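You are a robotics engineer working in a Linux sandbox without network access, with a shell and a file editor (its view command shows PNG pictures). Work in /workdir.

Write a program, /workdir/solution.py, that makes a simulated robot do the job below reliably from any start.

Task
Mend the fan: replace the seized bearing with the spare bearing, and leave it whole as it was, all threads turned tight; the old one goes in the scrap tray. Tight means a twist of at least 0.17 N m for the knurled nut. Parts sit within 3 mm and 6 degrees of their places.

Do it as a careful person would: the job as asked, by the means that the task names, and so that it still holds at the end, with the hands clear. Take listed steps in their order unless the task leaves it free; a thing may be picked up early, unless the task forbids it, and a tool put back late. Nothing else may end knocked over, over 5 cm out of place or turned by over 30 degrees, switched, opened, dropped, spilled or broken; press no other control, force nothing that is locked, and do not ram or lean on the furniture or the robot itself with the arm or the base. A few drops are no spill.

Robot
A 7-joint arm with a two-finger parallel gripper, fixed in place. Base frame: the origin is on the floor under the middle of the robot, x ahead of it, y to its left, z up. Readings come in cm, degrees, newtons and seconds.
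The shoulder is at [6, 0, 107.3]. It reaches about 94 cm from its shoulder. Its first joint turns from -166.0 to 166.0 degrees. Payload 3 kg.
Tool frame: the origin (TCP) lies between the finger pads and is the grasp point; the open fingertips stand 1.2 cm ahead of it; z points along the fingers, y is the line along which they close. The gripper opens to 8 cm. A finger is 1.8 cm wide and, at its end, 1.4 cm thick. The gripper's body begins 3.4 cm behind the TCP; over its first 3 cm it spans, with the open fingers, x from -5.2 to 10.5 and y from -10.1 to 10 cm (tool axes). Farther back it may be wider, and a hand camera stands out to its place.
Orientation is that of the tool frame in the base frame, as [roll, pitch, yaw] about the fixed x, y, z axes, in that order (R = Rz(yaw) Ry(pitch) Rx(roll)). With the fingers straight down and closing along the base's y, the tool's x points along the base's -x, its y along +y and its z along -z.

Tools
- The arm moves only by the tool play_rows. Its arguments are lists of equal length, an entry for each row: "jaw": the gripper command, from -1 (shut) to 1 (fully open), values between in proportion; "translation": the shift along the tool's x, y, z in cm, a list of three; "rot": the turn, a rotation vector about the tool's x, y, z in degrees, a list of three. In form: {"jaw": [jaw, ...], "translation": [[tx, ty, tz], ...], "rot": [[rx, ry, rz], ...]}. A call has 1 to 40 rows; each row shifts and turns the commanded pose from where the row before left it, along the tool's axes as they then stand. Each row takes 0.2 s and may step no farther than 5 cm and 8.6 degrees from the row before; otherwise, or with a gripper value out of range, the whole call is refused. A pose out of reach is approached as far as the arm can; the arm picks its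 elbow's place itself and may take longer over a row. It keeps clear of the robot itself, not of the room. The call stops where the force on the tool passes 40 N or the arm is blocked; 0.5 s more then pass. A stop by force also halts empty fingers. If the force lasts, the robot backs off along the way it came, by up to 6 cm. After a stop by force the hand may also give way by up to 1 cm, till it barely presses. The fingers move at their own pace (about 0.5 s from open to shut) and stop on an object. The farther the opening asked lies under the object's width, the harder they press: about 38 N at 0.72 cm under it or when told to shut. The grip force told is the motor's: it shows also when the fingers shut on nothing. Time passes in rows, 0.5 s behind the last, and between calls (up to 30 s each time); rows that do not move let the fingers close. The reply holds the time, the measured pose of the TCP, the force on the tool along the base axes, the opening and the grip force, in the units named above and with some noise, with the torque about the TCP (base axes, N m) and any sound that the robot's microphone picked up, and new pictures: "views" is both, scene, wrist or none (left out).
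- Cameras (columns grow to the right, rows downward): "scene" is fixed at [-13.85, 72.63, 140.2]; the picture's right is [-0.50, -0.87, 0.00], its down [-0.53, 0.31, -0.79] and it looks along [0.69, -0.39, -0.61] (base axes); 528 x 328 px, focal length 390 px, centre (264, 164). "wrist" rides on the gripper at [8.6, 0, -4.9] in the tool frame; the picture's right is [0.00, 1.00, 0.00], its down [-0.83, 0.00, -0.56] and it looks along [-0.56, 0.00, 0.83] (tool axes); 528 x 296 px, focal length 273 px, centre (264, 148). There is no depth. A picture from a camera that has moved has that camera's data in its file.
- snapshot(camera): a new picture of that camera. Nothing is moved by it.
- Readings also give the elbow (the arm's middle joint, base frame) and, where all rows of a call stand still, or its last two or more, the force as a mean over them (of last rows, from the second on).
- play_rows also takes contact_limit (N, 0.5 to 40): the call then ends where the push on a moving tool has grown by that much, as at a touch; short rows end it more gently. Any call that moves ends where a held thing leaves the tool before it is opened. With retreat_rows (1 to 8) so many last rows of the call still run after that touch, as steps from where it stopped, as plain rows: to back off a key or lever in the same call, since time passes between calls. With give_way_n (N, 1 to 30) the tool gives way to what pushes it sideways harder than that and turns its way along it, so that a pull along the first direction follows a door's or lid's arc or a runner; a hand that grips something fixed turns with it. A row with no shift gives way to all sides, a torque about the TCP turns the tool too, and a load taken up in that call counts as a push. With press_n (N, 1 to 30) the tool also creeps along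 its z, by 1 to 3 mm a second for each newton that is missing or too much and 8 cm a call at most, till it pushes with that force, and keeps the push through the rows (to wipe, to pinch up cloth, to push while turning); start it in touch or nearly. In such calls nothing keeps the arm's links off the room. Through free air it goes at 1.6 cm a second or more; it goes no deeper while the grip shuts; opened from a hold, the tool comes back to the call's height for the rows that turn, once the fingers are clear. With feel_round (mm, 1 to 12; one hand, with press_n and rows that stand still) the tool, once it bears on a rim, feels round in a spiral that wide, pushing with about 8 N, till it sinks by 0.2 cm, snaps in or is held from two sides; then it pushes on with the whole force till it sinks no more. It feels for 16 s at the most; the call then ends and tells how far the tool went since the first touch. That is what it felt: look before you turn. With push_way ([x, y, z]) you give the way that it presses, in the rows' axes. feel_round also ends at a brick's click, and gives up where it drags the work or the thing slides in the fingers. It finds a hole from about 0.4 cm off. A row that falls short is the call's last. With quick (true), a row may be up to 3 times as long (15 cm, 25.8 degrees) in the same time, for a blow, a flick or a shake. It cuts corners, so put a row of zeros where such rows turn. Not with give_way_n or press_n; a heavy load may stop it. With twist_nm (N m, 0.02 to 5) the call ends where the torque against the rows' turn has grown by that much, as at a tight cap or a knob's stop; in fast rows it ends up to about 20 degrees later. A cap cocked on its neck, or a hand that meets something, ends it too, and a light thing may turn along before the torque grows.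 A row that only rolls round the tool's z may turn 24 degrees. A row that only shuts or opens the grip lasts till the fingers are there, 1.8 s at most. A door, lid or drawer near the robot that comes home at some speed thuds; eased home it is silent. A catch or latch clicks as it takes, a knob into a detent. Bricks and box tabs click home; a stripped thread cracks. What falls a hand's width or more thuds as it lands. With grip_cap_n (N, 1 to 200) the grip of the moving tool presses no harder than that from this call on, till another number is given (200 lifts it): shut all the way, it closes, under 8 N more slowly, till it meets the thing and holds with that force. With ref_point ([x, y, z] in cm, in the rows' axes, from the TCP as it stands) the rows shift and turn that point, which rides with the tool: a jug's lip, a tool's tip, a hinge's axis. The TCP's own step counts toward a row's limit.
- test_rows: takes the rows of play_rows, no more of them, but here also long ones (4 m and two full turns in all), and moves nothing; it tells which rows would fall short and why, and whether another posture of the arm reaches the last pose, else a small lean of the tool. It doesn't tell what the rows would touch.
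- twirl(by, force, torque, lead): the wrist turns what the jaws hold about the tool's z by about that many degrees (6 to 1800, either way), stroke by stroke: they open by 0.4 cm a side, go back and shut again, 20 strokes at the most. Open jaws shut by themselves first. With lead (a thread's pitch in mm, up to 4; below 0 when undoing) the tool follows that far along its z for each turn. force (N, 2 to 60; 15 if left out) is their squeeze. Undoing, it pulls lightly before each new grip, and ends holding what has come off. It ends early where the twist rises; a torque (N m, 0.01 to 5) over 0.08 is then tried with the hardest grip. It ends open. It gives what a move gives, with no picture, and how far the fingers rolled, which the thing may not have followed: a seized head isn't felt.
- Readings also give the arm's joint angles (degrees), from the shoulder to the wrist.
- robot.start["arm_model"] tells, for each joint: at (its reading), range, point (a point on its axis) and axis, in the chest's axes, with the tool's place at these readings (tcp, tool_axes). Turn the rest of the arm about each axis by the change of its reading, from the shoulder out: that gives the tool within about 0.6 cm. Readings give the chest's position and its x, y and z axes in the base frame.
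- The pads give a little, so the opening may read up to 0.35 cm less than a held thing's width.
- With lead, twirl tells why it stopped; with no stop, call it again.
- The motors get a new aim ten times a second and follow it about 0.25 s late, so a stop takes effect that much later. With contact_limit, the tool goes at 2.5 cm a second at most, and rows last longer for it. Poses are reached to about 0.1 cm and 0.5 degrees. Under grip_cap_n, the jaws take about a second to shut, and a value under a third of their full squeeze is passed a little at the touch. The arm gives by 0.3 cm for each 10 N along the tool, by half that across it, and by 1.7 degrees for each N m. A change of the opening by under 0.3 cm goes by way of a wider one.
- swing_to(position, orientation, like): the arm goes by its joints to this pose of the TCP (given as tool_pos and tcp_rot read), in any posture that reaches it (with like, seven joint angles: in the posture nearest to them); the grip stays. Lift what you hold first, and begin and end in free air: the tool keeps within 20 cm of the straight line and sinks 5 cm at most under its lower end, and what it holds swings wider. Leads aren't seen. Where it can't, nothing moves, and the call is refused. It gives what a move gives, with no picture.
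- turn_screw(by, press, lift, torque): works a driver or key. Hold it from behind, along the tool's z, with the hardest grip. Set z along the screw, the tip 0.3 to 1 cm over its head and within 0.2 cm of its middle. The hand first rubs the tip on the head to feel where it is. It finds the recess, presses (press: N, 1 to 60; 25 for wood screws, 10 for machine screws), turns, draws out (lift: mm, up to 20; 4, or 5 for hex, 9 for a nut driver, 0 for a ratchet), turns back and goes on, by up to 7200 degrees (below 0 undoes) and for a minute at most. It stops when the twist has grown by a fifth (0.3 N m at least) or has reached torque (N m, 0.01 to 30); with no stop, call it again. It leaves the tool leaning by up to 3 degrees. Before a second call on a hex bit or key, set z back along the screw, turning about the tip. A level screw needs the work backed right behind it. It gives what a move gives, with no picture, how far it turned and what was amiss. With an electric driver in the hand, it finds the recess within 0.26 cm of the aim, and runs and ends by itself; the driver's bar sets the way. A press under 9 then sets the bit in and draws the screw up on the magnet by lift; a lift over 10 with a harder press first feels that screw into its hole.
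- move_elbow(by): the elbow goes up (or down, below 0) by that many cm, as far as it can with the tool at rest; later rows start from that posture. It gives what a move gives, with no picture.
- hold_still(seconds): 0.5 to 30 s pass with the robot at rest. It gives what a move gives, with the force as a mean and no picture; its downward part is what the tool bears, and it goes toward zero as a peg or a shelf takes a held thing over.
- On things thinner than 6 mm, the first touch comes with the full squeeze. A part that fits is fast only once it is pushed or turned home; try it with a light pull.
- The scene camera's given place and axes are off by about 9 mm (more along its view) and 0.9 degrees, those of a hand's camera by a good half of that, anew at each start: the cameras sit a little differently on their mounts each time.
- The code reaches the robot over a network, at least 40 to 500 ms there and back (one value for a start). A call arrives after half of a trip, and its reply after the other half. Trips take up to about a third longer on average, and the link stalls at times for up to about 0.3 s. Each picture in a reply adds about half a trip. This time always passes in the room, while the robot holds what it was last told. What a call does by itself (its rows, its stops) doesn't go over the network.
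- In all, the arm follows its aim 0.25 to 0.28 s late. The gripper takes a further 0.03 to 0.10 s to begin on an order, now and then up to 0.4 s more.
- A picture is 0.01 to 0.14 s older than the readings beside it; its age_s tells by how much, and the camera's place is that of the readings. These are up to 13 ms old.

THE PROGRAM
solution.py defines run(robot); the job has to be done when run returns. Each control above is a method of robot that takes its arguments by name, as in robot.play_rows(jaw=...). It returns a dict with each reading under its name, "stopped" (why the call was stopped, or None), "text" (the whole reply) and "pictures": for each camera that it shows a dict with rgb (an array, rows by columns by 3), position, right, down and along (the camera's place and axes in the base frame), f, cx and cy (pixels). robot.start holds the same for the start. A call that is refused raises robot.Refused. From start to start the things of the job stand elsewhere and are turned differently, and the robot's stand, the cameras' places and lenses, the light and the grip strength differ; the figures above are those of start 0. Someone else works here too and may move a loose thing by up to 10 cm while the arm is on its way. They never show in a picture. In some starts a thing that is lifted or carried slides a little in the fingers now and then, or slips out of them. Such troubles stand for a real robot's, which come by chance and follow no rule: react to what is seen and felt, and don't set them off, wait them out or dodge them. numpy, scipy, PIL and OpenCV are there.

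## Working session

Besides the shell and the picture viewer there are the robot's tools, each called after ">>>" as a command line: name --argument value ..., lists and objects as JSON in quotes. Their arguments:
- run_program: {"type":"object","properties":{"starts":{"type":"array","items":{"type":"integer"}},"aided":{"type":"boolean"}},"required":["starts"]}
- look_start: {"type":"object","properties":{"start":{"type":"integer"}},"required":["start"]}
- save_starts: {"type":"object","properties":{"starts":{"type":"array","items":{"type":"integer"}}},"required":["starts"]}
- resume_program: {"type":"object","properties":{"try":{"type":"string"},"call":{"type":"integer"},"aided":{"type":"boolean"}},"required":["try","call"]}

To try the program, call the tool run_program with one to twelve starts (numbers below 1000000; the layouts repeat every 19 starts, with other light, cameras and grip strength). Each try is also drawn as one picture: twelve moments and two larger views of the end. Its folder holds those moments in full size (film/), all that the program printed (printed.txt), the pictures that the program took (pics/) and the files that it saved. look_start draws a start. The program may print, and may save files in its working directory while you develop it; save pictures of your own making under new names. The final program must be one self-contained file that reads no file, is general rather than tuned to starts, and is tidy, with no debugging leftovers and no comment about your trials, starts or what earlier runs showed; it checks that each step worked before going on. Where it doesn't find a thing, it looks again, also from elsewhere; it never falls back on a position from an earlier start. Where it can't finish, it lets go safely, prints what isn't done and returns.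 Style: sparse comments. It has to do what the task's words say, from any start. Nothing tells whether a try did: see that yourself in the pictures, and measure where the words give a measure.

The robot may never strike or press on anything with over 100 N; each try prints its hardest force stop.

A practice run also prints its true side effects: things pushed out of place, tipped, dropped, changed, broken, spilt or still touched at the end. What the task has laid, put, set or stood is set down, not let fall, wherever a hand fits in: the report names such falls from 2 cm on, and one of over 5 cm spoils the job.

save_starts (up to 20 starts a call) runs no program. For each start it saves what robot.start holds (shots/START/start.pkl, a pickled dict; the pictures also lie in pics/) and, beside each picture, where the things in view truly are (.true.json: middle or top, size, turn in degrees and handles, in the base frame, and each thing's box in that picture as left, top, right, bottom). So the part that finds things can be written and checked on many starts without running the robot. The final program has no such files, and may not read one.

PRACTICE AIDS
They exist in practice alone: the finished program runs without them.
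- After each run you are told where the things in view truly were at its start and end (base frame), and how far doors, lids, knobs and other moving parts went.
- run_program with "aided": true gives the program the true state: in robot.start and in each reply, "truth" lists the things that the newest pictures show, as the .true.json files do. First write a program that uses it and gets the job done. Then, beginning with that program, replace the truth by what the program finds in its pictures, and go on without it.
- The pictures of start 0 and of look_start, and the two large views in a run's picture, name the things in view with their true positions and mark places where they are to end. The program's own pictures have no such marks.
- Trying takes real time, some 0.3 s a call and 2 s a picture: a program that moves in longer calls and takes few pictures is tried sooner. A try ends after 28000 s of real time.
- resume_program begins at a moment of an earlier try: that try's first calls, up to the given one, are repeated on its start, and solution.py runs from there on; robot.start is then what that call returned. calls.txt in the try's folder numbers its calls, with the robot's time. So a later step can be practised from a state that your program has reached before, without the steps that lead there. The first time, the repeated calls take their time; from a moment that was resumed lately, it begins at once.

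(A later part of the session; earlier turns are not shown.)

```bash
cd /workdir && ls runs | tail -15; python3 lg.py 032_start84 | cut -c1-220 | tail -40; python3 lg.py 032_start84 355 395 r | cut -c1-250
```

```text
031_start78
031_start79
031_start80
032_start71
032_start75
032_start79
032_start81
032_start82
032_start83
032_start84
032_start85
032_start86
032_start87
032_start88
032_start89
28    heard: pop
31    heard: thud  stopped in row 11: the held thing left the tool; the commanded pose is now the measured one
31 !! Trying to take off the impeller: the impeller slipped out of the fingers.
147    heard: thud  stopped in row 22: the held thing left the tool; the commanded pose is now the measured one
147 !! Trying to take off the second nut: the nut slipped out of the fingers.
193    heard: pop
256    heard: snap
354    out of reach, approached as far as the arm can: row 6 (row 6: joint 3, 6 at its end (1 is at the shoul
355    out of reach, approached as far as the arm can: row 10 (row 10: joint 3, 6 at its end (1 is at the sho
356    out of reach, approached as far as the arm can: row 2 (row 2: joint 3, 6 at its end (1 is at the shoul
357    out of reach, approached as far as the arm can: row 2 (row 2: joint 3, 6 at its end (1 is at the shoul
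360    out of reach, approached as far as the arm can: row 1 (row 1: joint 3, 6 at its end (1 is at the shoul
369 !! Trying to screw on the second nut: found no place to set the nut down.
392 !! Trying to screw on the second nut: row 1 steps farther than a row can; nothing moved.
488    heard: snap
502 !! The fan is mended and the seized bearing lies in the scrap tray.
355 20 {c3.5} p[11.99 41.84 78.05] r[179.7 26.5 -106.7] f[0.2 0.0 0.2] w3.45 g0.0 out of reach approached as far as the arm canrow 10 (row 10joint 3 6 at its end (1 is at the shoulder); shor
356 2  p[11.88 41.92 77.47] r[-179.8 26.2 -106.5] f[0.1 0.1 0.6] w3.45 g0.0 out of reach approached as far as the arm canrow 2 (row 2joint 3 6 at its end (1 is at the shoulder); short by 0.9
357 2  p[11.99 41.81 76.93] r[-179.8 25.5 -106.5] f[-0.6 0.4 0.8] w3.45 g0.1 out of reach approached as far as the arm canrow 2 (row 2joint 3 6 at its end (1 is at the shoulder); short by 0.
358 1  p[11.93 41.68 76.38] r[-179.4 25.2 -106.3] f[0.8 0.4 0.8] w3.45 g0.1
359 1  p[12.0 41.59 76.18] r[-179.4 25.2 -106.4] f[-1.1 -0.7 -0.5] w3.45 g0.0
360 1  p[12.0 41.61 76.2] r[-179.4 25.2 -106.4] f[-0.1 -0.1 0.1] w3.45 g0.0 out of reach approached as far as the arm canrow 1 (row 1joint 3 6 at its end (1 is at the shoulder); short by 0.3
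361 1  p[12.04 41.51 76.11] r[-179.8 24.8 -107.0] f[0.5 -1.0 -0.5] w3.45 g0.0
> close_on<move_to_the_open<pick_up
362 3 {cap30.0} p[12.04 41.52 76.11] r[-179.8 24.8 -107.0] F[0.01 -0.19 -0.02] w2.18 g26.8
> move_to_the_open<pick_up<fit_nut
363 5  p[12.07 41.46 78.59] r[-179.8 24.8 -107.0] f[-0.8 0.3 -0.9] w2.18 g26.5
> park<move_to_the_open<pick_up
364 test would fall shortrow 8 9 10 11 14 15 16 17 18 19 20 (row 8joint 5 6 at its end (1 is at the shoulder); short by 0.3 cm and 12.0 degrees; another posture of the arm reaches the last p
365 test would fall shortrow 7 8 9 10 11 12 13 14 15 16 17 18 (row 7joint 5 6 7 at its end (1 is at the shoulder); short by 0.3 cm and 6.0 degrees; another posture of the arm reaches the las
366 test would fall shortrow 7 8 9 10 11 12 13 14 15 16 17 (row 7joint 5 6 7 at its end (1 is at the shoulder); short by 0.1 cm and 9.0 degrees; another posture of the arm reaches the last p
367 test would fall shortrow 3 4 5 6 7 8 9 10 11 (row 3joint 3 at its end (1 is at the shoulder); short by 0.3 cm and 4.0 degrees; another posture of the arm reaches the last pose)
368 test would fall shortrow 7 8 9 10 11 12 13 14 15 16 17 (row 7joint 6 7 at its end (1 is at the shoulder); short by 0.7 cm and 12.0 degrees; another posture of the arm reaches the last po
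369 test would fall shortrow 6 7 8 9 10 11 12 13 14 15 16 (row 6joint 6 7 at its end (1 is at the shoulder); short by 0.2 cm and 3.0 degrees; another posture of the arm reaches the last pose
!! Trying to screw on the second nut: found no place to set the nut down.
> recover
370 4  p[12.03 41.42 79.56] r[-179.8 24.8 -107.0] f[-0.5 0.4 -0.6] w2.18 g26.9
> park<recover
371 test would fall shortrow 8 9 10 11 14 15 16 17 18 19 20 (row 8joint 5 6 at its end (1 is at the shoulder); short by 0.3 cm and 12.0 degrees; another posture of the arm reaches the last p
372 test would fall shortrow 7 8 9 10 11 12 13 14 15 16 17 18 (row 7joint 5 6 7 at its end (1 is at the shoulder); short by 0.3 cm and 6.0 degrees; another posture of the arm reaches the las
373 test would fall shortrow 7 8 9 10 11 12 13 14 15 16 17 (row 7joint 5 6 7 at its end (1 is at the shoulder); short by 0.2 cm and 9.0 degrees; another posture of the arm reaches the last p
374 test would fall shortrow 6 7 8 9 10 11 12 13 14 15 16 (row 6joint 6 7 at its end (1 is at the shoulder); short by 0.3 cm and 5.0 degrees; another posture of the arm reaches the last pose
375 test would fall shortrow 7 8 9 10 11 12 13 14 15 16 17 (row 7joint 6 7 at its end (1 is at the shoulder); short by 0.7 cm and 12.0 degrees; another posture of the arm reaches the last po
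376 test would fall shortrow 6 7 8 9 10 11 12 13 14 15 16 (row 6joint 6 7 at its end (1 is at the shoulder); short by 0.2 cm and 3.0 degrees; another posture of the arm reaches the last pose
> rise<recover
377 13  p[11.98 41.45 91.58] r[-179.5 24.7 -107.0] f[-0.2 0.5 -1.2] w2.18 g26.9
> bring<fit_nut
378 21 {} p[20.39 47.97 88.2] r[-179.9 -0.2 36.3] f[-0.5 0.8 0.1] w2.18 g26.9 #56
* see_held True | nut/hand [12.39 42.74 75.25] t-106.9 tilt90 s0.55 ih[-0.8   0.    1.35] s
* bring [25.75 47.   74.03] t-9.1 tilt0 s0.58 5s
> thread_on<fit_nut
379 1  p[20.98 48.2 88.23] r[-179.9 -0.1 36.3] f[1.0 0.3 -0.7] w2.18 g26.8
380 1  p[21.15 48.31 88.2] r[-179.9 -0.2 36.3] f[-0.4 -0.1 -0.6] w2.18 g26.6
381 11 {c4.0} p[21.07 48.29 84.11] r[-179.8 -0.2 36.3] f[-0.1 -0.1 -0.1] w2.18 g27.3
382 1  p[21.25 48.32 83.64] r[-179.9 -0.2 36.3] f[1.1 0.6 -0.1] w2.18 g27.1
383 1  p[21.07 48.33 83.59] r[-179.9 -0.2 36.3] f[0.0 -0.5 0.2] w2.18 g27.0
384 1  p[21.11 48.36 83.58] r[-179.9 -0.2 36.3] f[0.0 -0.9 0.2] w2.18 g27.2
385 1  p[21.26 48.31 83.45] r[-179.9 -0.2 36.3] f[-0.2 0.5 -0.6] w2.18 g27.0
386 1  p[21.19 48.27 83.57] r[-179.9 -0.2 36.3] f[0.2 0.2 -0.5] w2.18 g27.0
387 1  p[21.18 48.27 83.56] r[-179.9 -0.2 36.3] f[-1.0 -0.2 0.4] w2.18 g26.5
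388 10 {c2.5} p[21.13 48.32 82.94] r[-179.9 -0.2 36.3] f[0.2 0.4 -0.7] w2.18 g26.6 row 9TOUCH
389 4  p[21.13 48.32 82.94] r[-179.9 -0.2 36.3] F[0.27 0.0 0.08] w2.18 g27.4
390 1  p[21.19 48.26 82.93] r[-179.8 -0.2 36.3] f[0.4 0.1 -0.4] w2.18 g26.5
391 3 {c2.5} p[21.16 48.29 82.89] r[-179.9 -0.2 36.3] f[-0.6 -0.3 0.5] w2.18 g27.2 row 3TOUCH
> lower<fit_nut
392 5 {c2.0} p[21.16 48.29 82.89] r[-179.9 -0.2 36.3] f[0.4 0.8 0.4] w2.18 g26.8 row 2TOUCH
> strokes<fit_nut
!! Trying to screw on the second nut: row 1 steps farther than a row can; nothing moved.
> recover
393 4  p[21.15 48.26 83.87] r[-179.8 -0.2 36.3] f[0.1 0.3 -0.9] w2.18 g27.3
> park<recover
394 test every row is in reach
> rise<park<recover
395 2  p[21.15 48.27 86.49] r[-179.9 -0.2 36.3] f[0.7 0.2 0.0] w2.18 g27.5
> park<recover
```

```bash
cd /workdir && python3 lg.py 032_start84 v | sed -n '/^1[4-9][0-9] /p;/^3[3-9][0-9] /p;/^4[0-2][0-9] /p' | cut -c1-200; python3 lg.py 032_start84 340 355 r | cut -c1-250; grep -n "^35[0-4] " runs/032_start84/log.txt | cut -c1-400
```

```text
147    heard: thud  stopped in row 22: the held thing left the tool; the commanded pose is now the measured one
147 !! Trying to take off the second nut: the nut slipped out of the fingers.
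152 * candidates [[12.12 41.68 74.03] t0.0 tilt0 s0.29, [-1.38 62.38 74.03] t0.0 tilt0 s0.10, [26.82 62.38 74.03] t0.0 tilt0 s0.09, [27.42 59.08 74.03] t0.0 tilt0 s0.08] | nut/lost [10.82 42.48 84.51]
154 * candidates [[12.12 41.68 74.03] t0.0 tilt0 s0.27] | nut/lost [10.82 42.48 84.51] t-163.1 tilt0 s0.00
154 * look_closer [12.39 42.74 75.25] t-106.9 tilt90 s0.55 | nut/lost [10.82 42.48 84.51] t-163.1 tilt0 s0.00 7s
154 * search None | nut/table [12.39 42.74 75.25] t-106.9 tilt90 s0.55 18s
158 * place_motor True [25.67 46.98 74.03] t-8.1 tilt0 s0.60
158 * lift_of 0.01 | end shield/fan [25.67 46.96 80.24] t-7.6 tilt0 s0.65
181 * place_motor True [25.66 47.01 74.03] t-8.2 tilt0 s0.61
181 * lift_of 0.05 | seized bearing/fan [25.67 47.   80.68] t-8.2 tilt0 s0.72
193    heard: pop
196 * find_tray [ 5.   55.95 74.03] t-0.0 tilt0 s0.69
343 * tighten True [-0.01, 0.02, 0.28] None 223s
347 * place_motor True [25.77 47.04 74.03] t-8.9 tilt0 s0.56
347 * lift_of -0.01 | nut/fan [31.01 46.22 80.62] t-89.7 tilt0 s0.60
354    out of reach, approached as far as the arm can: row 6 (row 6: joint 3, 6 at its end (1 is at the shoul
355    out of reach, approached as far as the arm can: row 10 (row 10: joint 3, 6 at its end (1 is at the sho
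356    out of reach, approached as far as the arm can: row 2 (row 2: joint 3, 6 at its end (1 is at the shoul
357    out of reach, approached as far as the arm can: row 2 (row 2: joint 3, 6 at its end (1 is at the shoul
360    out of reach, approached as far as the arm can: row 1 (row 1: joint 3, 6 at its end (1 is at the shoul
369 !! Trying to screw on the second nut: found no place to set the nut down.
378 * see_held True | nut/hand [12.39 42.74 75.25] t-106.9 tilt90 s0.55 ih[-0.8   0.    1.35] s
378 * bring [25.75 47.   74.03] t-9.1 tilt0 s0.58 5s
392 !! Trying to screw on the second nut: row 1 steps farther than a row can; nothing moved.
405 * candidates [[11.04 43.12 74.03] t0.0 tilt0 s0.16, [-1.56 62.92 74.03] t0.0 tilt0 s0.09, [-1.56 60.52 74.03] t0.0 tilt0 s0.09, [-2.76 52.42 74.03] t0.0 tilt0 s0.06] | nut/lost [10.94 43.02 74.03]
407 * candidates [[11.04 43.12 74.03] t0.0 tilt0 s0.25] | nut/lost [10.94 43.02 74.03] t73.2 tilt0 s0.00
407 * look_closer [10.96 43.02 74.07] t0.0 tilt0 s0.67 | nut/lost [10.94 43.02 74.03] t73.2 tilt0 s0.00
407 * search None | nut/table [10.96 43.02 74.07] t0.0 tilt0 s0.67 15s
409 * see_part True | nut/table [10.93 43.   74.07] t0.0 tilt0 s0.63
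420 * see_held True | nut/hand [10.93 43.   74.07] t0.0 tilt0 s0.63 ih[0.09 0.   1.82] s
423 * see_held True | nut/hand [10.93 43.   74.07] t0.0 tilt0 s0.63 ih[0.08 0.01 1.83] s
423 * bring [25.78 46.99 74.03] t-9.0 tilt0 s0.61 11s
340 1  p[30.98 46.24 82.46] r[180.0 -0.1 31.3] f[1.6 -1.3 0.5] w2.18 g47.5
341 1  p[31.01 46.25 82.46] r[180.0 -0.2 25.0] f[4.2 -2.1 0.0] w2.17 g46.5
342 1  p[30.95 46.23 82.46] r[179.9 -0.2 19.1] f[2.2 -1.4 0.7] w2.17 g47.5
343 1  p[30.96 46.24 82.46] r[180.0 -0.1 13.3] f[3.0 -1.1 0.4] w2.17 g46.2
* tighten True [-0.01, 0.02, 0.28] None 223s
> let_go<confirm_seated<fit_nut
344 2  p[30.96 46.24 82.45] r[180.0 -0.1 13.3] F[0.21 -0.38 0.02] w3.45 g0.0
> rise<confirm_seated<fit_nut
345 9  p[30.81 46.29 90.68] r[180.0 -0.2 12.7] f[-0.4 0.1 -0.5] w3.45 g0.0
> motor_views<see_motor<see_on_fan
346 7 {} p[25.74 47.05 92.94] r[-179.9 -0.3 -28.0] f[-0.1 0.2 0.2] w3.45 g0.0 #54
347 11 {} p[30.98 46.29 89.57] r[179.6 -0.1 -98.2] f[-0.5 -0.9 -0.5] w3.45 g0.1 #55
* place_motor True [25.77 47.04 74.03] t-8.9 tilt0 s0.56
* lift_of -0.01 | nut/fan [31.01 46.22 80.62] t-89.7 tilt0 s0.60
> pick_up<fit_nut
348 1  p[30.98 46.28 89.57] r[179.6 -0.1 -98.1] F[-0.13 -0.1 0.11] w3.45 g0.0
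> move_to_the_open<pick_up<fit_nut
349 1  p[30.98 46.28 89.57] r[179.6 -0.1 -98.1] F[-0.02 -0.37 0.07] w3.45 g0.0
> lean_in<move_to_the_open<pick_up
350 test every row is in reach
351 7  p[12.05 41.63 89.2] r[-179.3 28.0 -107.1] f[0.7 -0.5 0.6] w3.45 g0.1
352 6  p[11.84 41.5 81.35] r[179.6 27.8 -106.5] f[-0.1 0.5 -0.2] w3.45 g0.1
> reach_for<lean_in<move_to_the_open
353 1  p[12.03 41.51 81.33] r[179.6 27.8 -106.5] f[-0.8 -0.6 0.3] w3.45 g0.1
354 8 {c3.5} p[11.99 41.72 79.16] r[179.7 27.3 -106.7] f[-0.4 -0.1 0.5] w3.45 g0.1 out of reach approached as far as the arm canrow 6 (row 6joint 3 6 at its end (1 is at the shoulder); short
355 20 {c3.5} p[11.99 41.84 78.05] r[179.7 26.5 -106.7] f[0.2 0.0 0.2] w3.45 g0.0 out of reach approached as far as the arm canrow 10 (row 10joint 3 6 at its end (1 is at the shoulder); shor
550:350 test every row is in reach
551:351 7  t: 870.0 | p: [12.05, 41.63, 89.2] | r: [-179.3, 28.0, -107.1] | f: [0.7, -0.5, 0.6] | M: [0.01, 0.01, 0.06] | w: 3.45 | g: 0.1 
552:352 6  t: 872.0 | p: [11.84, 41.5, 81.35] | r: [179.6, 27.8, -106.5] | f: [-0.1, 0.5, -0.2] | M: [-0.04, 0.02, -0.01] | w: 3.45 | g: 0.1 
554:353 1  t: 872.9 | p: [12.03, 41.51, 81.33] | r: [179.6, 27.8, -106.5] | f: [-0.8, -0.6, 0.3] | M: [-0.02, 0.0, -0.01] | w: 3.45 | g: 0.1 
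555:354 8 {'contact_limit': 3.5} t: 874.8 | p: [11.99, 41.72, 79.16] | r: [179.7, 27.3, -106.7] | f: [-0.4, -0.1, 0.5] | M: [-0.04, 0.0, 0.01] | w: 3.45 | g: 0.1 | out of reach, approached as far as the arm can: row 6 (row 6: joint 3, 6 at its end (1 is at the shoulder); short by 0.7 cm and 1.0 degrees) 
```

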